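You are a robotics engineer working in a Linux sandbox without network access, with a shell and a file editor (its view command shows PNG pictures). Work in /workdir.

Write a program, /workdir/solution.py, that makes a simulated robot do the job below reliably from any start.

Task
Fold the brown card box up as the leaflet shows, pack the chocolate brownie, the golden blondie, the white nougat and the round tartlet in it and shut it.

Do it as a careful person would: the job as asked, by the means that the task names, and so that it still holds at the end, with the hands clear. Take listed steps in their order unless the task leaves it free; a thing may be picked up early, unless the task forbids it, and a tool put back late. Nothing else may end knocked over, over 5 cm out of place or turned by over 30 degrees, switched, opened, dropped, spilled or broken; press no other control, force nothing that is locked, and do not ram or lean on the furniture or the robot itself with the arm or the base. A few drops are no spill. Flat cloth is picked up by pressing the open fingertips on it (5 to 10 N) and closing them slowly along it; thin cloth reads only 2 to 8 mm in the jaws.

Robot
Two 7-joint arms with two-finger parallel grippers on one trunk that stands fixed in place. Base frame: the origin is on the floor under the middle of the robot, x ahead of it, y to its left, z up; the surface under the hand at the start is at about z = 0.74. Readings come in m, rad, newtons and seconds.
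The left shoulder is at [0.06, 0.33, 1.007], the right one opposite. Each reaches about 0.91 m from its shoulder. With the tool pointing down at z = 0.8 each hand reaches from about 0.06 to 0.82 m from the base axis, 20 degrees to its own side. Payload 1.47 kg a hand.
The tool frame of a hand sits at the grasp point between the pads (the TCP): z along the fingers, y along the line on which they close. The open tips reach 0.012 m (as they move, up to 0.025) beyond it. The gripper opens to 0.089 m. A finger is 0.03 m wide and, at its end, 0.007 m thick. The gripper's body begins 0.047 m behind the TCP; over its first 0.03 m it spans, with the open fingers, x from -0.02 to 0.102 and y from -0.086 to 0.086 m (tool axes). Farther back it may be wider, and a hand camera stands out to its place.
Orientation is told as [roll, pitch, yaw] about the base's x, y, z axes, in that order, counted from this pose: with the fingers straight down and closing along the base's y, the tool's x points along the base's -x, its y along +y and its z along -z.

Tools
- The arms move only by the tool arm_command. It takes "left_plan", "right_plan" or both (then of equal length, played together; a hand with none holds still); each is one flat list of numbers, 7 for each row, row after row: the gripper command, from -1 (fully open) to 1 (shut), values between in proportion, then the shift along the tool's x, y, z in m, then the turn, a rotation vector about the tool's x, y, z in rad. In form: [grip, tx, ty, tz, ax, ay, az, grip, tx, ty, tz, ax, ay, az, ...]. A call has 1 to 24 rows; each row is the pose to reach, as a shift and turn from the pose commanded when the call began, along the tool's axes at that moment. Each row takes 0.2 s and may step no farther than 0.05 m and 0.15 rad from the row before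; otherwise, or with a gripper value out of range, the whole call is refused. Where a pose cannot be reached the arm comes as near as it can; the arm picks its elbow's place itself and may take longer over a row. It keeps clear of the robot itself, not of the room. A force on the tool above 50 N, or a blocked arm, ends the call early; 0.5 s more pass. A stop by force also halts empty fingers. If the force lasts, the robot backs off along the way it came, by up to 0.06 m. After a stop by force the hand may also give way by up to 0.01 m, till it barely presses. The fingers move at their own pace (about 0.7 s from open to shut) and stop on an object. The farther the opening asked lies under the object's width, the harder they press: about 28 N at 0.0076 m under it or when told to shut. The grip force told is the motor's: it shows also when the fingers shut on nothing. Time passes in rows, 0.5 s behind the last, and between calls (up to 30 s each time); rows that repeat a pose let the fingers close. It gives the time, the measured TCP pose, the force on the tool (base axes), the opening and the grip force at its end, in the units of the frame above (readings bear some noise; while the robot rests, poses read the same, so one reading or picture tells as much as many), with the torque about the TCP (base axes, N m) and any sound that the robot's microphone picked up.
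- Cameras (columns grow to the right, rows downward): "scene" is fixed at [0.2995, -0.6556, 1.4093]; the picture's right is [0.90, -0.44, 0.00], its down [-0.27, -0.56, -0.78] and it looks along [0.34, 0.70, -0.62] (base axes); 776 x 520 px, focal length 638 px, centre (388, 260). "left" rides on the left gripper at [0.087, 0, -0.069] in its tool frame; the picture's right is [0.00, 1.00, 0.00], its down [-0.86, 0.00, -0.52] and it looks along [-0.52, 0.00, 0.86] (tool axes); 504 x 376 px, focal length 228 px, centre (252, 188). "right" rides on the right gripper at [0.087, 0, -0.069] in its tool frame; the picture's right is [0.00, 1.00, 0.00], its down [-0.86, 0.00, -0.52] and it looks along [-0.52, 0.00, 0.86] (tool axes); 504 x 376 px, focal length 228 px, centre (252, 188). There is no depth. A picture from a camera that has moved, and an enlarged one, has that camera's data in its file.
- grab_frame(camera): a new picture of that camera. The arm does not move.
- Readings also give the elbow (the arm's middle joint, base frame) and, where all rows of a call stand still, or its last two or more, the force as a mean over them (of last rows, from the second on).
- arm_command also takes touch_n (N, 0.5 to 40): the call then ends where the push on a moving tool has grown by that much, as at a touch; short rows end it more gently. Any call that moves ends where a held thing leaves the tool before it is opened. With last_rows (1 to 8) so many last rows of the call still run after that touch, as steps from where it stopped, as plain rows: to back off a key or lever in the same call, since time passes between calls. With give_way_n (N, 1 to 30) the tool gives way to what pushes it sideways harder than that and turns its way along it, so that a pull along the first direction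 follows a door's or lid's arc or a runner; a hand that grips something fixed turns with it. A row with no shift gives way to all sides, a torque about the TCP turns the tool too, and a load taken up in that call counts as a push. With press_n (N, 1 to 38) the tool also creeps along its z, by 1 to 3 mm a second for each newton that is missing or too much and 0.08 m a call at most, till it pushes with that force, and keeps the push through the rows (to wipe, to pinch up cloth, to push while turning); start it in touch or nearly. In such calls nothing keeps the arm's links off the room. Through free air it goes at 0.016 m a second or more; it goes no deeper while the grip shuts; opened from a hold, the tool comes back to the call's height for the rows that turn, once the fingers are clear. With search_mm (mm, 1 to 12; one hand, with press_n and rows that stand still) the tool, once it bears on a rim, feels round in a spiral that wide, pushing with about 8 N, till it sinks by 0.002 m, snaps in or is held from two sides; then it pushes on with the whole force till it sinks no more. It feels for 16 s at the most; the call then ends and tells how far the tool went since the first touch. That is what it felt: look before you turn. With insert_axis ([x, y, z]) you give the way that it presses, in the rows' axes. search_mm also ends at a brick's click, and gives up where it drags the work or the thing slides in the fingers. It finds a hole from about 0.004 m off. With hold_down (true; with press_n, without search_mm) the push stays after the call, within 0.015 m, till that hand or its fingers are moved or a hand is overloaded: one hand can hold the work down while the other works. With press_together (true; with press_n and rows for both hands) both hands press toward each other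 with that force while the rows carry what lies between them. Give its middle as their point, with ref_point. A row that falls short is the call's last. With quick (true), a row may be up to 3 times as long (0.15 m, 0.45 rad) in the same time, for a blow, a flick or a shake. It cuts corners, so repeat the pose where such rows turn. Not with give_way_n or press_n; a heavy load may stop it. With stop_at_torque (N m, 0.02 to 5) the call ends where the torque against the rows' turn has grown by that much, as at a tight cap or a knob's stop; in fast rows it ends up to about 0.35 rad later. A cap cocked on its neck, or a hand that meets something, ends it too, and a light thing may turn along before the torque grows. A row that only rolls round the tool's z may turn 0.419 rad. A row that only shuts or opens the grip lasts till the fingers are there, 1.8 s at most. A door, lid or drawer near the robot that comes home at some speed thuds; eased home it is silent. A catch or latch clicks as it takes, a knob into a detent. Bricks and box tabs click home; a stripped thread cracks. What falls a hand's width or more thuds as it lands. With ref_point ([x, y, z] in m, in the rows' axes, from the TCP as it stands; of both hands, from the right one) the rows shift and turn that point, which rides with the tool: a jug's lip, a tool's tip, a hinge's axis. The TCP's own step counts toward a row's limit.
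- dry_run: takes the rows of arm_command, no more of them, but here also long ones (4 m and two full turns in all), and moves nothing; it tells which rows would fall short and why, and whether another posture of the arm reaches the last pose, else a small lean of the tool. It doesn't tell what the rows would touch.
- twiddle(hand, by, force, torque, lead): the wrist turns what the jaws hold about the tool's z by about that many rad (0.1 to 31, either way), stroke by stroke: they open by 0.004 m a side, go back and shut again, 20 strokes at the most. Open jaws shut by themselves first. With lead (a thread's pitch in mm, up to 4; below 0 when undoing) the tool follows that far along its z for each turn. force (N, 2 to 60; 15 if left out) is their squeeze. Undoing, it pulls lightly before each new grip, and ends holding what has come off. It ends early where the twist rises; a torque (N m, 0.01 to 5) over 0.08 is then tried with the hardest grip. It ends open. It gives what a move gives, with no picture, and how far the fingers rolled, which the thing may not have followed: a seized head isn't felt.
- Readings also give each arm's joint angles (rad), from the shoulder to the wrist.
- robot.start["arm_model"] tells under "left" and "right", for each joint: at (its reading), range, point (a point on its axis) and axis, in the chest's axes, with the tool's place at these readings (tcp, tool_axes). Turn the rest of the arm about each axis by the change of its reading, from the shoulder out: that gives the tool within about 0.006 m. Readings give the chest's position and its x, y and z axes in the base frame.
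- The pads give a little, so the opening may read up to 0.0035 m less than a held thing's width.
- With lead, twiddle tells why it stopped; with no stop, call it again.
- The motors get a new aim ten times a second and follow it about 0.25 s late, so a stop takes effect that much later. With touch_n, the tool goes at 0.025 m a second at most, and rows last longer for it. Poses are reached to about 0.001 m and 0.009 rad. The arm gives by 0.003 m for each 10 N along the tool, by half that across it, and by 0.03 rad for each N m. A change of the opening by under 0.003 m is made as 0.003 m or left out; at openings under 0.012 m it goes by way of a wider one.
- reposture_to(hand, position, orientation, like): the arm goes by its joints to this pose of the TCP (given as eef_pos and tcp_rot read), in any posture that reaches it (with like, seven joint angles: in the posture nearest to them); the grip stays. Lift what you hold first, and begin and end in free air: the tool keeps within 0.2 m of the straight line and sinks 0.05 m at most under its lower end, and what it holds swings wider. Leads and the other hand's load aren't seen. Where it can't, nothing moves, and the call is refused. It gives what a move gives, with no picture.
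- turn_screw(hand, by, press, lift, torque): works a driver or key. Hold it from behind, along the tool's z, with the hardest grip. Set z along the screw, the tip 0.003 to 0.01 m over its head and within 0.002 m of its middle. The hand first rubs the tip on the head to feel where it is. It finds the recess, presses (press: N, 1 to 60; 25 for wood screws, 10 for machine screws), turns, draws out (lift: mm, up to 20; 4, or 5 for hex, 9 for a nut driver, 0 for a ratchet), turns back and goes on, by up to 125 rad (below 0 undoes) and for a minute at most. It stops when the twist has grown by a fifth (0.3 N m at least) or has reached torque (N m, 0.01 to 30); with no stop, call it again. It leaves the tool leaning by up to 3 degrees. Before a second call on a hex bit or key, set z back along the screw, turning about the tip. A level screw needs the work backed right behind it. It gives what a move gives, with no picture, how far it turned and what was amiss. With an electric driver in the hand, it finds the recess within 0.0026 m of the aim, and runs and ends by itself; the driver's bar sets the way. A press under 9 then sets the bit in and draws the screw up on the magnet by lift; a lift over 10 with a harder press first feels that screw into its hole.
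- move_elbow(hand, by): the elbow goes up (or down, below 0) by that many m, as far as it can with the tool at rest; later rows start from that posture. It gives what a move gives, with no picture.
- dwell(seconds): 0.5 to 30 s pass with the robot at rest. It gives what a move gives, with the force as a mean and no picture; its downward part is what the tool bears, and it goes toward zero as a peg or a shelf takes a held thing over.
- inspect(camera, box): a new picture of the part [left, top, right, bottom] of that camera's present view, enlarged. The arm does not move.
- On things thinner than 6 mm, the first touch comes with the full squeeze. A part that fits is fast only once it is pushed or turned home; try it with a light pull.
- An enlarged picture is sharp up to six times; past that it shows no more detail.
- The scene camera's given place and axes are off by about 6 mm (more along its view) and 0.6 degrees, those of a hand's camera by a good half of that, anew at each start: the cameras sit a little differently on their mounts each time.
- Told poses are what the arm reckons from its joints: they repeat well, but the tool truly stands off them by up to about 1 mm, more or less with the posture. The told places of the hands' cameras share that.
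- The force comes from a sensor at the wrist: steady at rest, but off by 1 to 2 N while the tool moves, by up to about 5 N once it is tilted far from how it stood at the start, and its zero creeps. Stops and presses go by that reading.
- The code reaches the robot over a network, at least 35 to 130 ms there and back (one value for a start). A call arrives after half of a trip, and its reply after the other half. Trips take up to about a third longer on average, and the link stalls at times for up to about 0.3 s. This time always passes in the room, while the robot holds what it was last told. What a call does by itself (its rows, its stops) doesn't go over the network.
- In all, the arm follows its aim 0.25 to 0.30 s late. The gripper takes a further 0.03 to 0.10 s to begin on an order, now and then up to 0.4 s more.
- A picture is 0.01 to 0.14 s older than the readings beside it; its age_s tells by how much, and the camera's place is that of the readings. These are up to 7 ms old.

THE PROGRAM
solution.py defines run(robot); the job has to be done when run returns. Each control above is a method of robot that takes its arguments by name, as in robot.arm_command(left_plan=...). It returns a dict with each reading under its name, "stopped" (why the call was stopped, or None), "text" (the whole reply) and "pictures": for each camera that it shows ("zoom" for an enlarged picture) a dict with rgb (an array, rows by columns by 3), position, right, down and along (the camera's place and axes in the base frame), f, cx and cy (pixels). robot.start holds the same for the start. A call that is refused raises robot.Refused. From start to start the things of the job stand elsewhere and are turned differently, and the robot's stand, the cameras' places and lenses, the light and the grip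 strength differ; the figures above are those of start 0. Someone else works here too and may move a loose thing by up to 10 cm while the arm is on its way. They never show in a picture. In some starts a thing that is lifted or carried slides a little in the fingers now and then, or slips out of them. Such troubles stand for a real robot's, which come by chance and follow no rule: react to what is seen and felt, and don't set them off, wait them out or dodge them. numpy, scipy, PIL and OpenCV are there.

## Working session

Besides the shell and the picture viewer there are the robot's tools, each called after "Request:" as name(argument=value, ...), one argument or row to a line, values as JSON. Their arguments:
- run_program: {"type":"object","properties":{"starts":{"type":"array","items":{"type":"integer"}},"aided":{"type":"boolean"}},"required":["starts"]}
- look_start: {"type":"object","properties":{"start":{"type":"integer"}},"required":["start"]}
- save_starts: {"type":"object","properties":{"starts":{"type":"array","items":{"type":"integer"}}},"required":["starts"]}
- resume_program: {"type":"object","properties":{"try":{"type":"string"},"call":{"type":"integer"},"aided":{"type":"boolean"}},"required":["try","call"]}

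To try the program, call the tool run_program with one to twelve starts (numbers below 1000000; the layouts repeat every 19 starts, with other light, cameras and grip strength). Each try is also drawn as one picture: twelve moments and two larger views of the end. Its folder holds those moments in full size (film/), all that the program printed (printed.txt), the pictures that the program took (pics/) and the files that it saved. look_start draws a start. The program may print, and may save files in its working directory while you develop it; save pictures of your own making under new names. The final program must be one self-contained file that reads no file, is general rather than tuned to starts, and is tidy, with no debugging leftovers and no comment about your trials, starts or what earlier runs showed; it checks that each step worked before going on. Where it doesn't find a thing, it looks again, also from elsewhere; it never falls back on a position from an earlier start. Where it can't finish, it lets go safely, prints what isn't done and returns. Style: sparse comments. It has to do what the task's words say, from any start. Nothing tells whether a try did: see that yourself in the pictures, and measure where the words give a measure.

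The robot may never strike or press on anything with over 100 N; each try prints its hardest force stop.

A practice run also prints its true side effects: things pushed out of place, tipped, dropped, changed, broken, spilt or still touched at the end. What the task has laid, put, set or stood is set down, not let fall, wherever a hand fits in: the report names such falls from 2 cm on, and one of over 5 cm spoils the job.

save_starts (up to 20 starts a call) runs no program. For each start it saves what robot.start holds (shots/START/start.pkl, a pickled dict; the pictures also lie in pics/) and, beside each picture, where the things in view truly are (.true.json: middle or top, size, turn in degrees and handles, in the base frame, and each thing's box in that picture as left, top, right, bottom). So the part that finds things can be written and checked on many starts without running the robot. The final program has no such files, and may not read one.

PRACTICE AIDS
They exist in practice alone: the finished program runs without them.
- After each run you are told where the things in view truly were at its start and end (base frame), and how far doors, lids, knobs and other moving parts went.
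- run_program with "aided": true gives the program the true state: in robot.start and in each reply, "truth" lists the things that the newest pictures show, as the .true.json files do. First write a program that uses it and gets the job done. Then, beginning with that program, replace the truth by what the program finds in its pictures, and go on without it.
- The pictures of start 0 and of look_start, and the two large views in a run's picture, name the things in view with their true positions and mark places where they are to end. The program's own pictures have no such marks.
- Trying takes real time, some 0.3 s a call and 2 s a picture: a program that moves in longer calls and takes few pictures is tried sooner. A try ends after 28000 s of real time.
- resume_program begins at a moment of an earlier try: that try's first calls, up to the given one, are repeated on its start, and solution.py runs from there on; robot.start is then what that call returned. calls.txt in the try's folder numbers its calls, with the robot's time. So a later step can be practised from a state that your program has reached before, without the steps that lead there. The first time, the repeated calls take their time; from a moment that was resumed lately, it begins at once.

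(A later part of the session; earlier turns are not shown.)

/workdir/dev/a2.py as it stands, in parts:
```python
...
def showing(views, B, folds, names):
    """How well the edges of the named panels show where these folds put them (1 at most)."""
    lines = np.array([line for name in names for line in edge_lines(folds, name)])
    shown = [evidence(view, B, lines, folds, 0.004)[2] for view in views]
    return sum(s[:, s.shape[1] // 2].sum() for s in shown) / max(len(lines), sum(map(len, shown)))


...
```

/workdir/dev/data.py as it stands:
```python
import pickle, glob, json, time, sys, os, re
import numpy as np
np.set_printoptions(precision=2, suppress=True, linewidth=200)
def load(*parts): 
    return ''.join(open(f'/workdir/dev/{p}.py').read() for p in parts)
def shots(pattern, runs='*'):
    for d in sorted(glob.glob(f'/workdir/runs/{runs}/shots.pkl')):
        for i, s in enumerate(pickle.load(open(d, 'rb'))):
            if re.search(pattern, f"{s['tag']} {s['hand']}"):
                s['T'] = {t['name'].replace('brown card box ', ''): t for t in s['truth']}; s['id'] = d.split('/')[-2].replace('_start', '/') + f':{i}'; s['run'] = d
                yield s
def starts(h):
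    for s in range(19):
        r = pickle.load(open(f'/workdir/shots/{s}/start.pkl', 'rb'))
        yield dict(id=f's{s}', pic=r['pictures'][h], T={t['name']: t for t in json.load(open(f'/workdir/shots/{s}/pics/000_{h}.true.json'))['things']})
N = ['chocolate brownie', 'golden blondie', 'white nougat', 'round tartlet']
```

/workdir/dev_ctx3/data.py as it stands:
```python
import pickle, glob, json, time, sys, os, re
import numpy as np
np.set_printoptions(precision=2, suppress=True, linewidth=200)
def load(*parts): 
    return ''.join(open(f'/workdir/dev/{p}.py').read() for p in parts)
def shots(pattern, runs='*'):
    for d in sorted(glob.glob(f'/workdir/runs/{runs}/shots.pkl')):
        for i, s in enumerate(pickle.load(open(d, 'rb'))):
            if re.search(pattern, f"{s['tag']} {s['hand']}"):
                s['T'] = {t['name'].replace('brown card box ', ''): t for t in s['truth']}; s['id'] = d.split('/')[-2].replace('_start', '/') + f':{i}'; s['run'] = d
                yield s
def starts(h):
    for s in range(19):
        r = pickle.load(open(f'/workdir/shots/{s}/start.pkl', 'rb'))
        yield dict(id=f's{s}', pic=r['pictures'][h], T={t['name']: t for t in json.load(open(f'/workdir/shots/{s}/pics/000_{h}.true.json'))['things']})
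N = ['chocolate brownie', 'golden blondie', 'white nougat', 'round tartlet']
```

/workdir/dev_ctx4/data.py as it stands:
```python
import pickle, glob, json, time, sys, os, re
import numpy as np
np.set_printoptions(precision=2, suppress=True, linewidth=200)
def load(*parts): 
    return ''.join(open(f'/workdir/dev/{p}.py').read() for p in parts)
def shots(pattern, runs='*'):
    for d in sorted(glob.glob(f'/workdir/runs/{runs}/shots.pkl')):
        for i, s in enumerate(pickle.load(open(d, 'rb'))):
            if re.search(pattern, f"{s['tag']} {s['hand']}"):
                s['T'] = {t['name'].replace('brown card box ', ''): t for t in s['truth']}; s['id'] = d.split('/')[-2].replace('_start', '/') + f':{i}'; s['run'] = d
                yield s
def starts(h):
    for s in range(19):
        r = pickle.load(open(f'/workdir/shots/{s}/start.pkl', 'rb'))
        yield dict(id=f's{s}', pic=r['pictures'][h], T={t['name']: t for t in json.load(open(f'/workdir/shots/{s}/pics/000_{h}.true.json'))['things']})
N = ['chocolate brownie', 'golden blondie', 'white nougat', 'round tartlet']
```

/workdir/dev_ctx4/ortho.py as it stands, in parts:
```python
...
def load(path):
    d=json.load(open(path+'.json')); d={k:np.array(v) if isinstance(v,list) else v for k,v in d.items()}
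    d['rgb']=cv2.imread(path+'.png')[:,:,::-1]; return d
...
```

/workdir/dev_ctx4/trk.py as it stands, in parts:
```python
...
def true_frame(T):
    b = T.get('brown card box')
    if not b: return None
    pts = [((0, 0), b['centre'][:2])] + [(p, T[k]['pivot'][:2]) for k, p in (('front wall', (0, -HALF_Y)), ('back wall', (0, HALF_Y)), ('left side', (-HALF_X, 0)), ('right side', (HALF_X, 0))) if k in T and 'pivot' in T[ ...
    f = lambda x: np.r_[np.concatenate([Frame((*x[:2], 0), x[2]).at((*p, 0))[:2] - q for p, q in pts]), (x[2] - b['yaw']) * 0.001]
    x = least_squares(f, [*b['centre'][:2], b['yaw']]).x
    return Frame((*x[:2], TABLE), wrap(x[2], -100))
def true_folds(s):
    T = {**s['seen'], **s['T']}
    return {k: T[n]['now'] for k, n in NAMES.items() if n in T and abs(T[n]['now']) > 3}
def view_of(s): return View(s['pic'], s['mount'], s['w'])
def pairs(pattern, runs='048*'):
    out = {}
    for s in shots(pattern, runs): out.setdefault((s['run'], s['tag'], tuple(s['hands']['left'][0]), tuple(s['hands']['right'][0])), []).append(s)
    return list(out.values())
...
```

View /workdir/view/o.png

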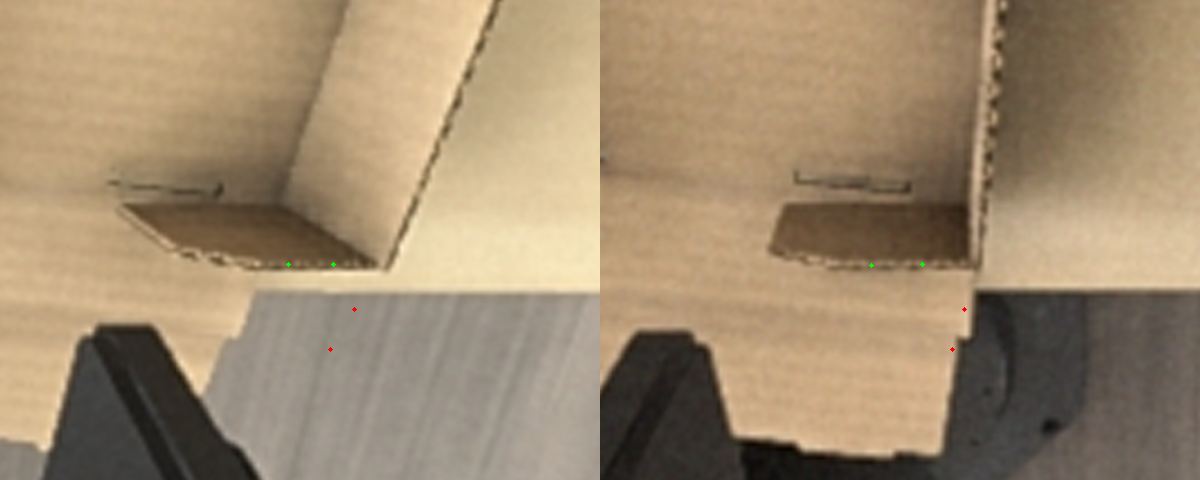

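```bash
cd /workdir && cat > /tmp/e2.py <<'E'
import sys; sys.path.insert(0,'/workdir/dev')
from trk import *
for run in ('050*','052*'):
  for pr in pairs(r'^[1-4] view_box',run):
    s=pr[-1]; T={**s["seen"],**pr[0]['T'],**pr[-1]['T']}; G=true_frame(T); folds=true_folds(s)
    vs=[view_of(q) for q in pr]; t=s['id']+' '+s['tag'][0]
    if s['tag'][0] in '13': continue
    for side in (-1,1):
        if folds.get(('side',side),0)<60: continue
        for e in (-1,1):
            n=('ear',side,e)
            fit,a=max((showing(vs,G,{**folds,n:a},[n]),a) for a in range(40,125,3))
            t+=f" | {folds.get(n,0):.0f}: {a} {fit:.2f}"
    print(t)
E
python3 /tmp/e2.py
```

```text
050/0:16 2 | 0: 124 0.19 | 0: 103 0.09 | 0: 112 0.03 | 0: 100 0.08
050/0:24 4 | 86: 85 0.84 | 96: 94 0.92 | 86: 82 0.88 | 95: 94 0.99
050/12:17 2 | 0: 121 0.13 | 0: 106 0.11 | 0: 124 0.07 | 0: 73 0.08
050/4:18 2 | 0: 40 0.07 | 0: 112 0.09 | 0: 61 0.05 | 0: 64 0.09
050/4:26 4 | 88: 88 0.96 | 95: 91 0.87 | 87: 88 0.98 | 94: 91 0.96
050/8:18 2 | 0: 115 0.09 | 0: 55 0.06 | 0: 94 0.04 | 0: 97 0.06
050/8:26 4 | 88: 88 0.68 | 95: 94 0.91 | 86: 85 0.56 | 95: 94 0.93
052/1:18 2 | 0: 121 0.19 | 0: 106 0.07 | 0: 55 0.07 | 0: 67 0.09
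052/1:26 4 | 87: 85 0.95 | 95: 94 0.99 | 86: 82 0.89 | 95: 94 0.97
052/10:19 2 | 0: 61 0.08 | 0: 106 0.09 | 0: 52 0.03 | 0: 97 0.06
052/10:27 4 | 86: 85 0.78 | 95: 94 0.98 | 87: 85 0.45 | 96: 97 0.90
052/10:31 4 | 86: 85 0.73 | 95: 94 0.98 | 88: 85 0.41 | 96: 97 0.99
052/12:17 2 | 0: 121 0.15 | 0: 106 0.09 | -3: 94 0.07 | -3: 82 0.11
052/12:25 4 | 86: 82 0.90 | 93: 94 0.97 | 87: 82 0.89 | 95: 97 0.88
052/16:18 2 | 0: 121 0.22 | 0: 112 0.09 | -4: 52 0.08 | -4: 76 0.09
052/16:26 4 | 86: 82 0.80 | 96: 97 0.97 | 86: 79 0.79 | 96: 97 0.98
052/2:17 2 | 0: 124 0.08 | 0: 109 0.10 | 0: 76 0.04 | 0: 82 0.08
052/2:25 4 | 86: 85 0.66 | 95: 97 0.96 | 87: 85 0.53 | 95: 97 0.93
052/4:18 2 | 0: 106 0.05 | 0: 103 0.07 | -5: 58 0.07 | -5: 76 0.08
052/4:26 4 | 87: 88 0.92 | 92: 91 0.87 | 87: 88 0.96 | 94: 91 0.97
052/9:18 2 | 0: 121 0.13 | 0: 106 0.10 | -5: 100 0.06 | -5: 79 0.10
052/9:26 4 | 88: 88 0.70 | 95: 91 0.85 | 87: 88 0.64 | 95: 91 0.84
```

```bash
cd /workdir && awk '/^== 11/,0' runs/052_start9/trace.txt | cut -c1-330 | grep -v STATE; grep -n "meet the other" -r runs/052_start9/*.txt | cut -c1-600 | head -3; ls runs/052_start9 runs/052_start9/film
```

```text
== 11 guiding the wings in call 345 t=630 bw=39 fw=90 iw=104 lbe=95 lfe=90 llw=54 ls=89 lf=70 rbe=95 rfe=90 rlw=54 rs=89 wt=75 [0.458, -0.185, 0.741] -95.0
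JOINTS [0.5, 0.2, 0.4, 1.9, -0.2, 1.0, 1.0] [-0.4, -0.3, 0.0, 2.3, 0.0, 1.2, -0.3]
346 view_box:661<wings_in:1171 
347 view_box:661<wings_in:1171 
348 view_box:661<wings_in:1171 
   locate view_box:663<wings_in:1171 off 1.6 err [1.6 1.6] 0.0 f0.68
351 approach:679<raise_lid:1161  !! right hand out of reach, approached as far as the arm can: row 7 (row 7: the arm would meet the other arm; short by 0.015 m and 0.035 rad)
FAIL an arm does not reach
352 withdraw:235  !! left hand out of reach, approached as far as the arm can: row 4 (row 4: the arm would meet the other arm; short by 0.015 m and 0.0 rad)
353 withdraw:235 
354 withdraw:236  !! left hand out of reach, approached as far as the arm can: row 1 (row 1: the arm would meet the other arm; short by 0.013 m and 0.0 rad)
== 99 end call 354 t=643 bw=39 fw=90 iw=104 lbe=95 lfe=90 llw=54 ls=89 lf=70 rbe=95 rfe=90 rlw=54 rs=89 wt=75 [0.458, -0.185, 0.741] -95.0
JOINTS [1.0, 0.4, 0.3, 1.9, -1.1, 0.9, 2.0] [-0.1, 0.6, -0.2, 1.3, 0.7, 1.4, -0.2]
runs/052_start9/trace.txt:367:351 approach:679<raise_lid:1161  !! right hand out of reach, approached as far as the arm can: row 7 (row 7: the arm would meet the other arm; short by 0.015 m and 0.035 rad)
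runs/052_start9/trace.txt:369:352 withdraw:235  !! left hand out of reach, approached as far as the arm can: row 4 (row 4: the arm would meet the other arm; short by 0.015 m and 0.0 rad)
runs/052_start9/trace.txt:371:354 withdraw:236  !! left hand out of reach, approached as far as the arm can: row 1 (row 1: the arm would meet the other arm; short by 0.013 m and 0.0 rad)
runs/052_start9:
calls.txt
film
film.png
pics
printed.txt
shots.pkl
solution.py
trace.txt

runs/052_start9/film:
00_0s.png
01_27s.png
02_54s.png
03_90s.png
04_115s.png
05_146s.png
06_190s.png
07_245s.png
08_312s.png
09_431s.png
10_536s.png
11_643s.png
```

View /workdir/runs/052_start9/film/11_643s.png

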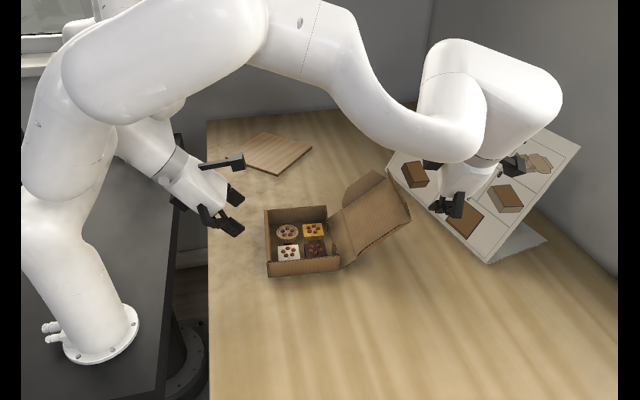

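```bash
cd /workdir && tail -8 runs/052_start9/calls.txt | cut -c1-400; for s in 1 4 12 16 2; do echo "# $s"; awk '/^== 11/,/^== 12/' runs/052_start$s/trace.txt | grep -v STATE | cut -c1-170 | sed -n '1,2p;7,11p'; done; ls dev; sed -n 1,60p dev/fake.py
```

```text
347 633.6 s reposture_to
348 634.7 s reposture_to
349 634.8 s grab_frame
350 634.8 s grab_frame
351 638.2 s arm_command
352 639.8 s arm_command
353 642.0 s arm_command
354 642.9 s arm_command
# 1
== 11 guiding the wings in call 342 t=621 bw=41 fw=90 iw=104 lbe=95 lfe=90 llw=54 ls=89 lf=70 rbe=95 rfe=90 rlw=54 rs=89 wt=75 [0.497, -0.186, 0.741] -95.0
JOINTS [0.5, 0.3, 0.3, 1.8, -0.3, 1.0, 1.0] [-0.4, -0.3, 0.0, 2.3, 0.0, 1.2, -0.3]
348 approach:679<raise_lid:1161  |l[-2,0,-1] w77.7 g0.1
351 raise_lid:1162<wings_in:1172  |l[-2,0,-1] w77.7 g0.2
352 raise_lid:1163<wings_in:1172 lid=7 |l[-2,0,-1] w77.7 g0.1
353 raise_lid:1164<wings_in:1172 lid=41 |r[-1,1,1] w80.3 g0.9
354 crease_in:796<raise_lid:1165  |r[-1,1,1] w80.3 g0.8
# 4
== 11 guiding the wings in call 335 t=611 bw=40 fw=90 iw=104 lbe=92 lfe=90 llw=54 ls=89 lf=69 rbe=94 rfe=90 rlw=54 rs=89 wt=74 [0.497, -0.188, 0.741] -95.0
JOINTS [0.5, 0.3, 0.4, 1.8, -0.3, 1.0, 1.0] [-0.3, -0.3, 0.0, 2.3, -0.0, 1.2, -0.3]
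341 approach:679<raise_lid:1161  |r[1,2,0] w80.3 g0.1
344 raise_lid:1162<wings_in:1172 
345 raise_lid:1163<wings_in:1172 lid=7 |r[1,2,0] w80.3 g0.3
346 raise_lid:1164<wings_in:1172 lid=41 |r[1,2,1] w80.6 g0.6
347 crease_in:796<raise_lid:1165  |r[1,2,0] w80.3 g0.2
# 12
== 11 guiding the wings in call 328 t=589 bw=40 fw=90 iw=105 lbe=93 lfe=90 llw=54 ls=89 lf=70 rbe=95 rfe=90 rlw=54 rs=89 wt=74 [0.497, -0.186, 0.741] -95.0
JOINTS [0.5, 0.3, 0.4, 1.8, -0.3, 1.0, 1.0] [-0.4, -0.3, 0.0, 2.3, 0.0, 1.2, -0.3]
334 approach:679<raise_lid:1161 
337 raise_lid:1162<wings_in:1172 
338 raise_lid:1163<wings_in:1172 box[0.495,-0.185,0.741]-95/0 brownie[0.524,-0.222,0.753]-5/0 blondie[0.528,-0.154,0.753]-6/0 lid=7 tartlet[0.471,-0.149,0.753]-9/0 nougat
339 raise_lid:1164<wings_in:1172 lid=41 nougat[0.461,-0.216,0.753]-6/0
340 crease_in:796<raise_lid:1165 
# 16
== 11 guiding the wings in call 342 t=639 bw=40 fw=90 iw=105 lbe=96 lfe=90 llw=54 ls=89 lf=70 rbe=96 rfe=90 rlw=54 rs=89 wt=74 [0.483, -0.186, 0.741] -95.0
JOINTS [0.5, 0.2, 0.4, 1.8, -0.3, 1.0, 1.0] [-0.4, -0.3, 0.0, 2.3, 0.0, 1.2, -0.4]
348 approach:679<raise_lid:1161  |l[-2,0,-1] w78.4 g0.0
351 raise_lid:1162<wings_in:1172 
352 raise_lid:1163<wings_in:1172 brownie[0.512,-0.223,0.753]85/0 lid=7 |l[-2,0,-1] w78.4 g0.0
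353 raise_lid:1164<wings_in:1172 lid=42 |l[-2,-1,0] w78.4 g0.3
354 crease_in:796<raise_lid:1165  |l[-2,-1,-1] w78.4 g0.1
# 2
== 11 guiding the wings in call 334 t=601 bw=40 fw=90 iw=104 lbe=95 lfe=90 llw=54 ls=89 lf=69 rbe=95 rfe=90 rlw=54 rs=89 wt=75 [0.5, -0.187, 0.741] -95.0
JOINTS [0.5, 0.3, 0.4, 1.8, -0.3, 1.0, 1.0] [-0.4, -0.3, 0.0, 2.3, 0.0, 1.2, -0.3]
340 approach:679<raise_lid:1161 
343 raise_lid:1162<wings_in:1172 
344 raise_lid:1163<wings_in:1172 box[0.498,-0.186,0.741]-95/0 lid=7
345 raise_lid:1164<wings_in:1172 blondie[0.535,-0.154,0.753]-5/0 lid=42 tartlet[0.478,-0.149,0.753]0/0 |r[0,1,0] w79.9 g1.2
346 crease_in:796<raise_lid:1165 
a0.py
a1.py
a2.py
a3.py
a4.py
a5.py
a6.py
a7.py
b.sh
core.py
d0.py
data.py
dbg.py
ed.py
fake.py
last.sh
mk.sh
mont.py
mounts.pkl
old
ortho.py
p.sh
poses.json
s0.py
s1.py
s2.py
s3.py
s4.py
s5.py
show.py
showi.py
smoke.py
sum.sh
t1.py
t2.py
t3.py
top.py
trk.py
v1.py
"""kinematic stand-in: python3 dev/fake.py start [x y yaw] -> runs solution.run, reports reach + hand clearance"""
import warnings; warnings.simplefilter("ignore")
import os, sys, pickle, json, importlib.util, inspect, numpy as np
from scipy.spatial.transform import Rotation as Rot
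from scipy.spatial import cKDTree
DOWN = np.diag([-1.0, 1.0, -1.0])
def tip(w): return float(np.interp(w, [0, 0.02, 0.04, 0.05, 0.06, 0.075, 0.0888], [0.0245, 0.0252, 0.0245, 0.0232, 0.0215, 0.0178, 0.0130]))
def boxpts(x0, x1, y0, y1, z0, z1, d=0.006):
    g = [np.linspace(a, b, max(2, int(abs(b - a) / d) + 1)) for a, b in ((x0, x1), (y0, y1), (z0, z1))]
    P = np.stack(np.meshgrid(*g, indexing='ij'), -1); m = np.ones(P.shape[:3], bool); m[1:-1, 1:-1, 1:-1] = False
    return P[m]
def cyl(r, z0, z1):
    a = np.linspace(0, 2 * np.pi, 36, endpoint=False)
    return np.array([(r * np.cos(t), r * np.sin(t), z) for t in a for z in np.arange(z0, z1, 0.008)])
FIX = np.vstack([boxpts(-.022, .022, -.051, .051, -.1, -.047), boxpts(-.056, -.032, -.025, .025, -.12, -.08), boxpts(.075, .108, -.022, .022, -.1, -.06),
                 boxpts(.03, .08, -.012, .012, -.15, -.09), cyl(.046, -.29, -.085)])
def hand(w):
    t = tip(w); out = [FIX]
    for s in (-1, 1):
        out.append(boxpts(-.016, .016, s * w / 2, s * (w / 2 + .006), t - .039, t, .004))
        for u in np.linspace(0, 1, 10): out.append(boxpts(-.016 + .006 * u, .016 - .006 * u, s * (w / 2 + .005 + .033 * u), s * (w / 2 + .006 + .033 * u), t - .046 * u - .001, t - .046 * u))
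        out.append(boxpts(-.016, .016, s * w / 2, s * (w / 2 + .041), t - .07, t - .046))
    return np.vstack(out)
class Arm:
    def __init__(s, m, chest):
        s.at = np.array(m['at']); s.rng = np.array(m['range']); s.pt = np.array(m['point']) + chest; s.ax = np.array(m['axis']); s.ax /= np.linalg.norm(s.ax, axis=1)[:, None]
        s.tcp = np.array(m['tcp']) + chest; s.R = Rot.from_matrix(np.array(m['tool_axes']).T).as_matrix(); s.q = s.at.copy()
    def fk(s, q):
        R, t = np.eye(3), np.zeros(3); P, A = [], []
        for i in range(7):
            P.append(R @ s.pt[i] + t); A.append(R @ s.ax[i])
            Ri = Rot.from_rotvec(s.ax[i] * (q[i] - s.at[i])).as_matrix()
            t = t + R @ (s.pt[i] - Ri @ s.pt[i]); R = R @ Ri
        return R @ s.tcp + t, R @ s.R, np.array(P), np.array(A)
    def ik(s, p, R, n=40):
        q = s.q.copy(); mid = s.rng.mean(1); half = (s.rng[:, 1] - s.rng[:, 0]) / 2
        for it in range(n):
            p1, R1, P, A = s.fk(q)
            e = np.r_[p - p1, 0.3 * Rot.from_matrix(R @ R1.T).as_rotvec()]
            if it > 3 and np.linalg.norm(e) < 2e-4: break
            J = np.vstack([np.cross(A, p1 - P).T, 0.3 * A.T])
            Ji = J.T @ np.linalg.inv(J @ J.T + 1e-4 * np.eye(6))
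            u = (q - mid) / half
            dq = Ji @ e + (np.eye(7) - Ji @ J) @ (-0.6 * u ** 5) * (it < 20)
            q = np.clip(q + dq * min(1, 0.3 / np.abs(dq).max()), s.rng[:, 0], s.rng[:, 1])
        s.q = q
        return np.linalg.norm(e)
    def links(s):
        P = s.fk(s.q)[2]
        return np.vstack([np.linspace(P[3], P[4], 14), np.linspace(P[4], P[6], 5)])
QUIET = [False]; WORST = {}
class Fake:
    class Refused(Exception): pass
    def __init__(s, start, box=None):
        s.start = pickle.load(open(f'/workdir/shots/{start}/start.pkl', 'rb'))
        s.truth = json.load(open(f'/workdir/shots/{start}/pics/000_scene.true.json'))['things']
        if box:
            for t in s.truth:
                if t['name'] == 'brown card box': t['centre'] = [box[0], box[1], 0.741]; t['yaw'] = box[2]
        s.start['truth'] = s.truth; s.r = dict(s.start); s.rows = 0; s.calls = 0
```

```bash
cd /workdir && awk '/^== 12/,0' runs/052_start2/trace.txt | grep -v STATE | sed -E 's/(brownie|blondie|tartlet|nougat)\[[^ ]* //g' | cut -c1-200; echo; awk '/^== 5/,/^== 6/' runs/052_start2/trace.txt | grep roll_front | cut -c1-160; python3 - <<'E'
import pickle
S=pickle.load(open('/workdir/runs/052_start1/shots.pkl','rb'))
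for k,t in S[-1]['seen'].items():
    if k in ('wall top','inner wall','lid flap','brown card box','front wall'): print({a:b for a,b in t.items() if a!='box'})
E
grep -h '^STATE {"i": 1,' runs/052_start*/trace.txt | grep -o '"room": [^]]*]'
```

```text
== 12 tucking the lid in call 360 t=649 bw=91 fw=90 iw=104 lbe=95 lfe=90 llw=87 ls=89 lid=68 lf=69 rbe=95 rfe=90 rlw=87 rs=89 wt=75 [0.477, -0.184, 0.741] -95.0
JOINTS [0.4, 0.1, 0.5, 2.0, -0.2, 1.0, 1.0] [0.1, -0.5, 0.0, 2.6, -0.0, 0.9, 0.1]
361 approach:679<tuck_in:1205 
364 tuck_in:1207 box[0.475,-0.184,0.741]-95/0 nougat[0.451,-0.215,0.753]-4/0
365 tuck_in:1208  |l[-1,-3,1] w26.5 g0.1 |r[-1,2,0] w70.4 g0.0
366 stiffly:240<tuck_in:1209 lid=69 lf=116 |l[0,-4,1] w26.9 g1.3 |r[-1,3,-1] w70.4 g0.0
367 stiffly:241<tuck_in:1209 lf=119 |l[0,-4,1] w26.9 g1.0 |r[-1,4,-2] w70.4 g0.1
368 tuck_in:1211 box[0.473,-0.184,0.741]-95/0 lid=76 |l[-2,-1,1] w27.5 g3.6
369 tuck_in:1212 bw=89 box[0.463,-0.183,0.741]-94/0 lf=92 !! stopped in row 5 (left hand): the held thing left the tool; the commanded pose is now the 
370 tuck_in:1212 
371 tuck_in:1213 
372 view_box:661<tuck_in:1215 
373 view_box:661<tuck_in:1215 
374 view_box:661<tuck_in:1215 
   locate view_box:663<tuck_in:1215 off 12.7 err [ 0.1 -0.7] -0.4 f0.64
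   gauge lid 75 true 75
== 13 pressing the lid down call 376 t=675 bw=89 fw=90 iw=104 lbe=95 lfe=90 llw=87 ls=89 lid=75 lf=92 rbe=95 rfe=90 rlw=87 rs=89 wt=75 [0.463, -0.183, 0.741] -94.0
JOINTS [0.4, 0.1, 0.5, 2.0, -0.2, 1.0, 1.0] [0.1, -0.5, 0.0, 2.6, 0.0, 0.9, 0.1]
377 press_lid:1220 
378 press_lid:1220 
379 approach:679<press_lid:1221  |l[0,-1,0] w0.0 g22.7
381 press_lid:1222  |l[0,0,0] w0.0 g22.8
382 press_lid:1224 box[0.464,-0.188,0.741]-94/0 iw=92 lid=80 lf=88 wt=88 |l[-10,-6,39] w0.0 g22.5
383 bear:255<press_lid:1225  |l[3,2,10] w0.0 g22.9
384 bear:255<press_lid:1225  |l[0,0,11] w0.0 g22.1
385 crease_in:796<press_lid:1226  |l[0,0,11] w0.0 g23.2
386 let_go:791<press_lid:1227  |l[-2,-1,5] w0.0 g23.1
387 view_box:661<press_lid:1229  |l[0,0,-1] w0.0 g23.1
388 view_box:661<press_lid:1229 
389 view_box:661<press_lid:1229 
390 view_box:661<press_lid:1229 
   locate view_box:663<press_lid:1229 off 3.7 err [-0.3 -1.6] -0.0 f0.37
   WRONG locate 2 0.37
   gauge lid 75 true 80
   WRONG gauge lid 75 80
FAIL check
393 press_lid:1220 lbe=89
394 press_lid:1220 
395 approach:679<press_lid:1221  |l[0,-1,0] w0.0 g22.6
397 press_lid:1222  |l[0,-1,0] w0.0 g23.0
398 press_lid:1224 iw=89 wt=91 |l[-13,-8,39] w0.0 g22.5
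399 bear:255<press_lid:1225 box[0.463,-0.186,0.741]-95/0 |l[4,1,10] w0.0 g22.2
400 bear:255<press_lid:1225  |l[1,0,10] w0.0 g22.7
401 crease_in:796<press_lid:1226  |l[1,0,11] w0.0 g22.8
402 let_go:791<press_lid:1227  |l[-2,-1,5] w0.0 g23.1
403 view_box:661<press_lid:1229  |l[0,0,0] w0.0 g22.9
404 view_box:661<press_lid:1229 
405 view_box:661<press_lid:1229 
406 view_box:661<press_lid:1229 
   locate view_box:663<press_lid:1229 off 2.5 err [-0.4 -1.6] 0.3 f0.37
   WRONG locate 2 0.37
   gauge lid 75 true 80
   WRONG gauge lid 75 80
FAIL check
== 99 end call 408 t=732 bw=89 fw=89 iw=89 lbe=89 lfe=90 llw=87 ls=89 lid=80 lf=88 rbe=95 rfe=90 rlw=87 rs=89 wt=90 [0.463, -0.185, 0.741] -95.0
JOINTS [0.6, 0.1, 0.4, 2.0, -0.2, 1.0, 1.0] [0.1, -0.6, 0.0, 2.6, -0.0, 0.9, 0.1]

190 roll_front:925<front_wall:1234 fw=90 iw=77 lfe=90 rfe=90 wt=12 |l[0,0,3] w3.7 g0.0 |r[-1,6,33] w0.0 g22.0
191 roll_front:926<front_wall:1234 iw=79 |l[0,1,3] w66.0 g1.4 |r[-1,6,32] w0.0 g22.1
192 roll_front:927<front_wall:1234 fw=88 iw=87 wt=10 |l[0,0,2] w44.5 g0.7 |r[-1,5,32] w0.0 g22.3
193 let_go:791<roll_front:928  |l[0,0,2] w44.5 g1.5 |r[-1,0,0] w0.0 g21.7
194 roll_front:931<front_wall:1234 fw=91 iw=96 |l[-1,0,3] w42.2 g1.0 |r[-1,0,0] w0.0 g21.5
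195 roll_front:931<front_wall:1234 iw=102 |l[0,0,2] w37.1 g1.5 |r[-1,0,0] w0.0 g21.0 !! stopped in row 3 (left hand): the held thing left the tool; the commande
196 roll_front:931<front_wall:1234 iw=104 |l[0,-1,7] w36.7 g1.0 |r[-1,0,0] w0.0 g20.9
197 roll_front:931<front_wall:1234 iw=109 wt=12 |l[0,0,11] w34.3 g6.6 |r[-1,0,0] w0.0 g21.1
198 roll_front:931<front_wall:1234 iw=116 ls=83 wt=15 |l[-2,-1,14] w30.3 g15.1 |r[-1,0,0] w0.0 g21.9
199 roll_front:931<front_wall:1234 iw=118 rs=84 wt=18 |l[-3,0,18] w26.5 g22.7 |r[-1,0,0] w0.0 g21.9
200 roll_front:931<front_wall:1234 ls=85 wt=24 |l[-1,4,18] w24.1 g21.6 |r[-1,0,0] w0.0 g21.6
201 roll_front:931<front_wall:1234 iw=124 ls=87 rs=87 wt=44 |l[-1,4,15] w13.9 g22.6 |r[-1,0,0] w0.0 g21.5
202 roll_front:933<front_wall:1234 iw=121 wt=58 |l[-2,1,14] w9.2 g20.1 |r[-1,0,0] w0.0 g21.2
203 roll_front:934<front_wall:1234  |l[-2,0,15] w9.2 g20.6 |r[-1,0,0] w0.0 g21.3
204 roll_front:939<front_wall:1234  |l[-1,1,14] w9.2 g20.4 |r[0,0,3] w0.0 g21.5
205 roll_front:939<front_wall:1234 iw=120 wt=60 |l[-1,2,13] w9.2 g20.4 |r[0,-1,7] w0.0 g21.4
206 roll_front:939<front_wall:1234  |l[-1,2,13] w9.2 g20.4 |r[0,-3,12] w0.0 g21.7
207 roll_front:939<front_wall:1234  |l[0,3,13] w9.2 g20.4 |r[1,-4,17] w0.0 g21.3
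208 roll_front:939<front_wall:1234 iw=116 wt=63 |l[0,3,12] w9.2 g21.0 |r[2,-7,23] w0.0 g21.1
209 roll_front:939<front_wall:1234 iw=107 ls=88 rs=88 wt=73 |l[0,3,10] w9.5 g20.5 |r[1,-6,25] w0.0 g21.4
210 roll_front:939<front_wall:1234 iw=101 wt=80 |l[1,4,9] w9.5 g21.3 |r[2,-7,29] w0.0 g21.8 !! heard: click, click
211 let_go:791<roll_front:940  |l[-1,2,10] w9.5 g21.1 |r[-1,0,0] w0.0 g21.6
212 roll_front:941<front_wall:1234  |r[-1,0,0] w0.0 g20.9
213 roll_front:942<front_wall:1234  |r[-1,0,0] w0.0 g21.2
{'name': 'brown card box', 'centre': [0.468, -0.182, 0.741], 'size': [0.173, 0.153, 0.003], 'yaw': -94.0, 'tilt': 0, 'foot_top_z': [0.74, 0.743]}
{'name': 'brown card box front wall', 'centre': [0.392, -0.177, 0.764], 'moves': 'turns', 'axis': [0.07, 1.0, 0.0], 'pivot': [0.392, -0.177, 0.741], 'now': 89.6, 'shut_open': [90.0, 0.0]}
{'name': 'brown card box wall top', 'centre': [0.395, -0.177, 0.787], 'moves': 'turns', 'axis': [0.07, 1.0, 0.0], 'pivot': [0.392, -0.177, 0.787], 'now': 75.0, 'shut_open': [90.0, 0.0]}
{'name': 'brown card box lid flap', 'centre': [0.402, -0.178, 0.762], 'handles': [[0.402, -0.178, 0.751]], 'moves': 'turns', 'axis': [-0.07, -1.0, 0.0], 'pivot': [0.402, -0.178, 0.78], 'now': 87.7, 'shut_open': [90.0, 0.0]}
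{'name': 'brown card box inner wall', 'centre': [0.399, -0.177, 0.766], 'handles': [[0.399, -0.177, 0.752]], 'moves': 'turns', 'axis': [0.07, 1.0, 0.0], 'pivot': [0.398, -0.177, 0.788], 'now': 103.7, 'shut_open': [90.0, 0.0]}
"room": [0.29400000000000004, 1.0, 0.037000000000000005]
"room": [0.45000000000000007, 1.0, 0.05367000000000001]
"room": [0.35000000000000003, 1.0, -0.044329999999999994]
"room": [0.24600000000000005, 0.806, -0.02500000000000001]
"room": [0.398, 1.0, 0.10067000000000002]
"room": [0.29400000000000004, 1.0, 0.15400000000000003]
"room": [0.24600000000000005, 0.782, 0.11367000000000001]
```

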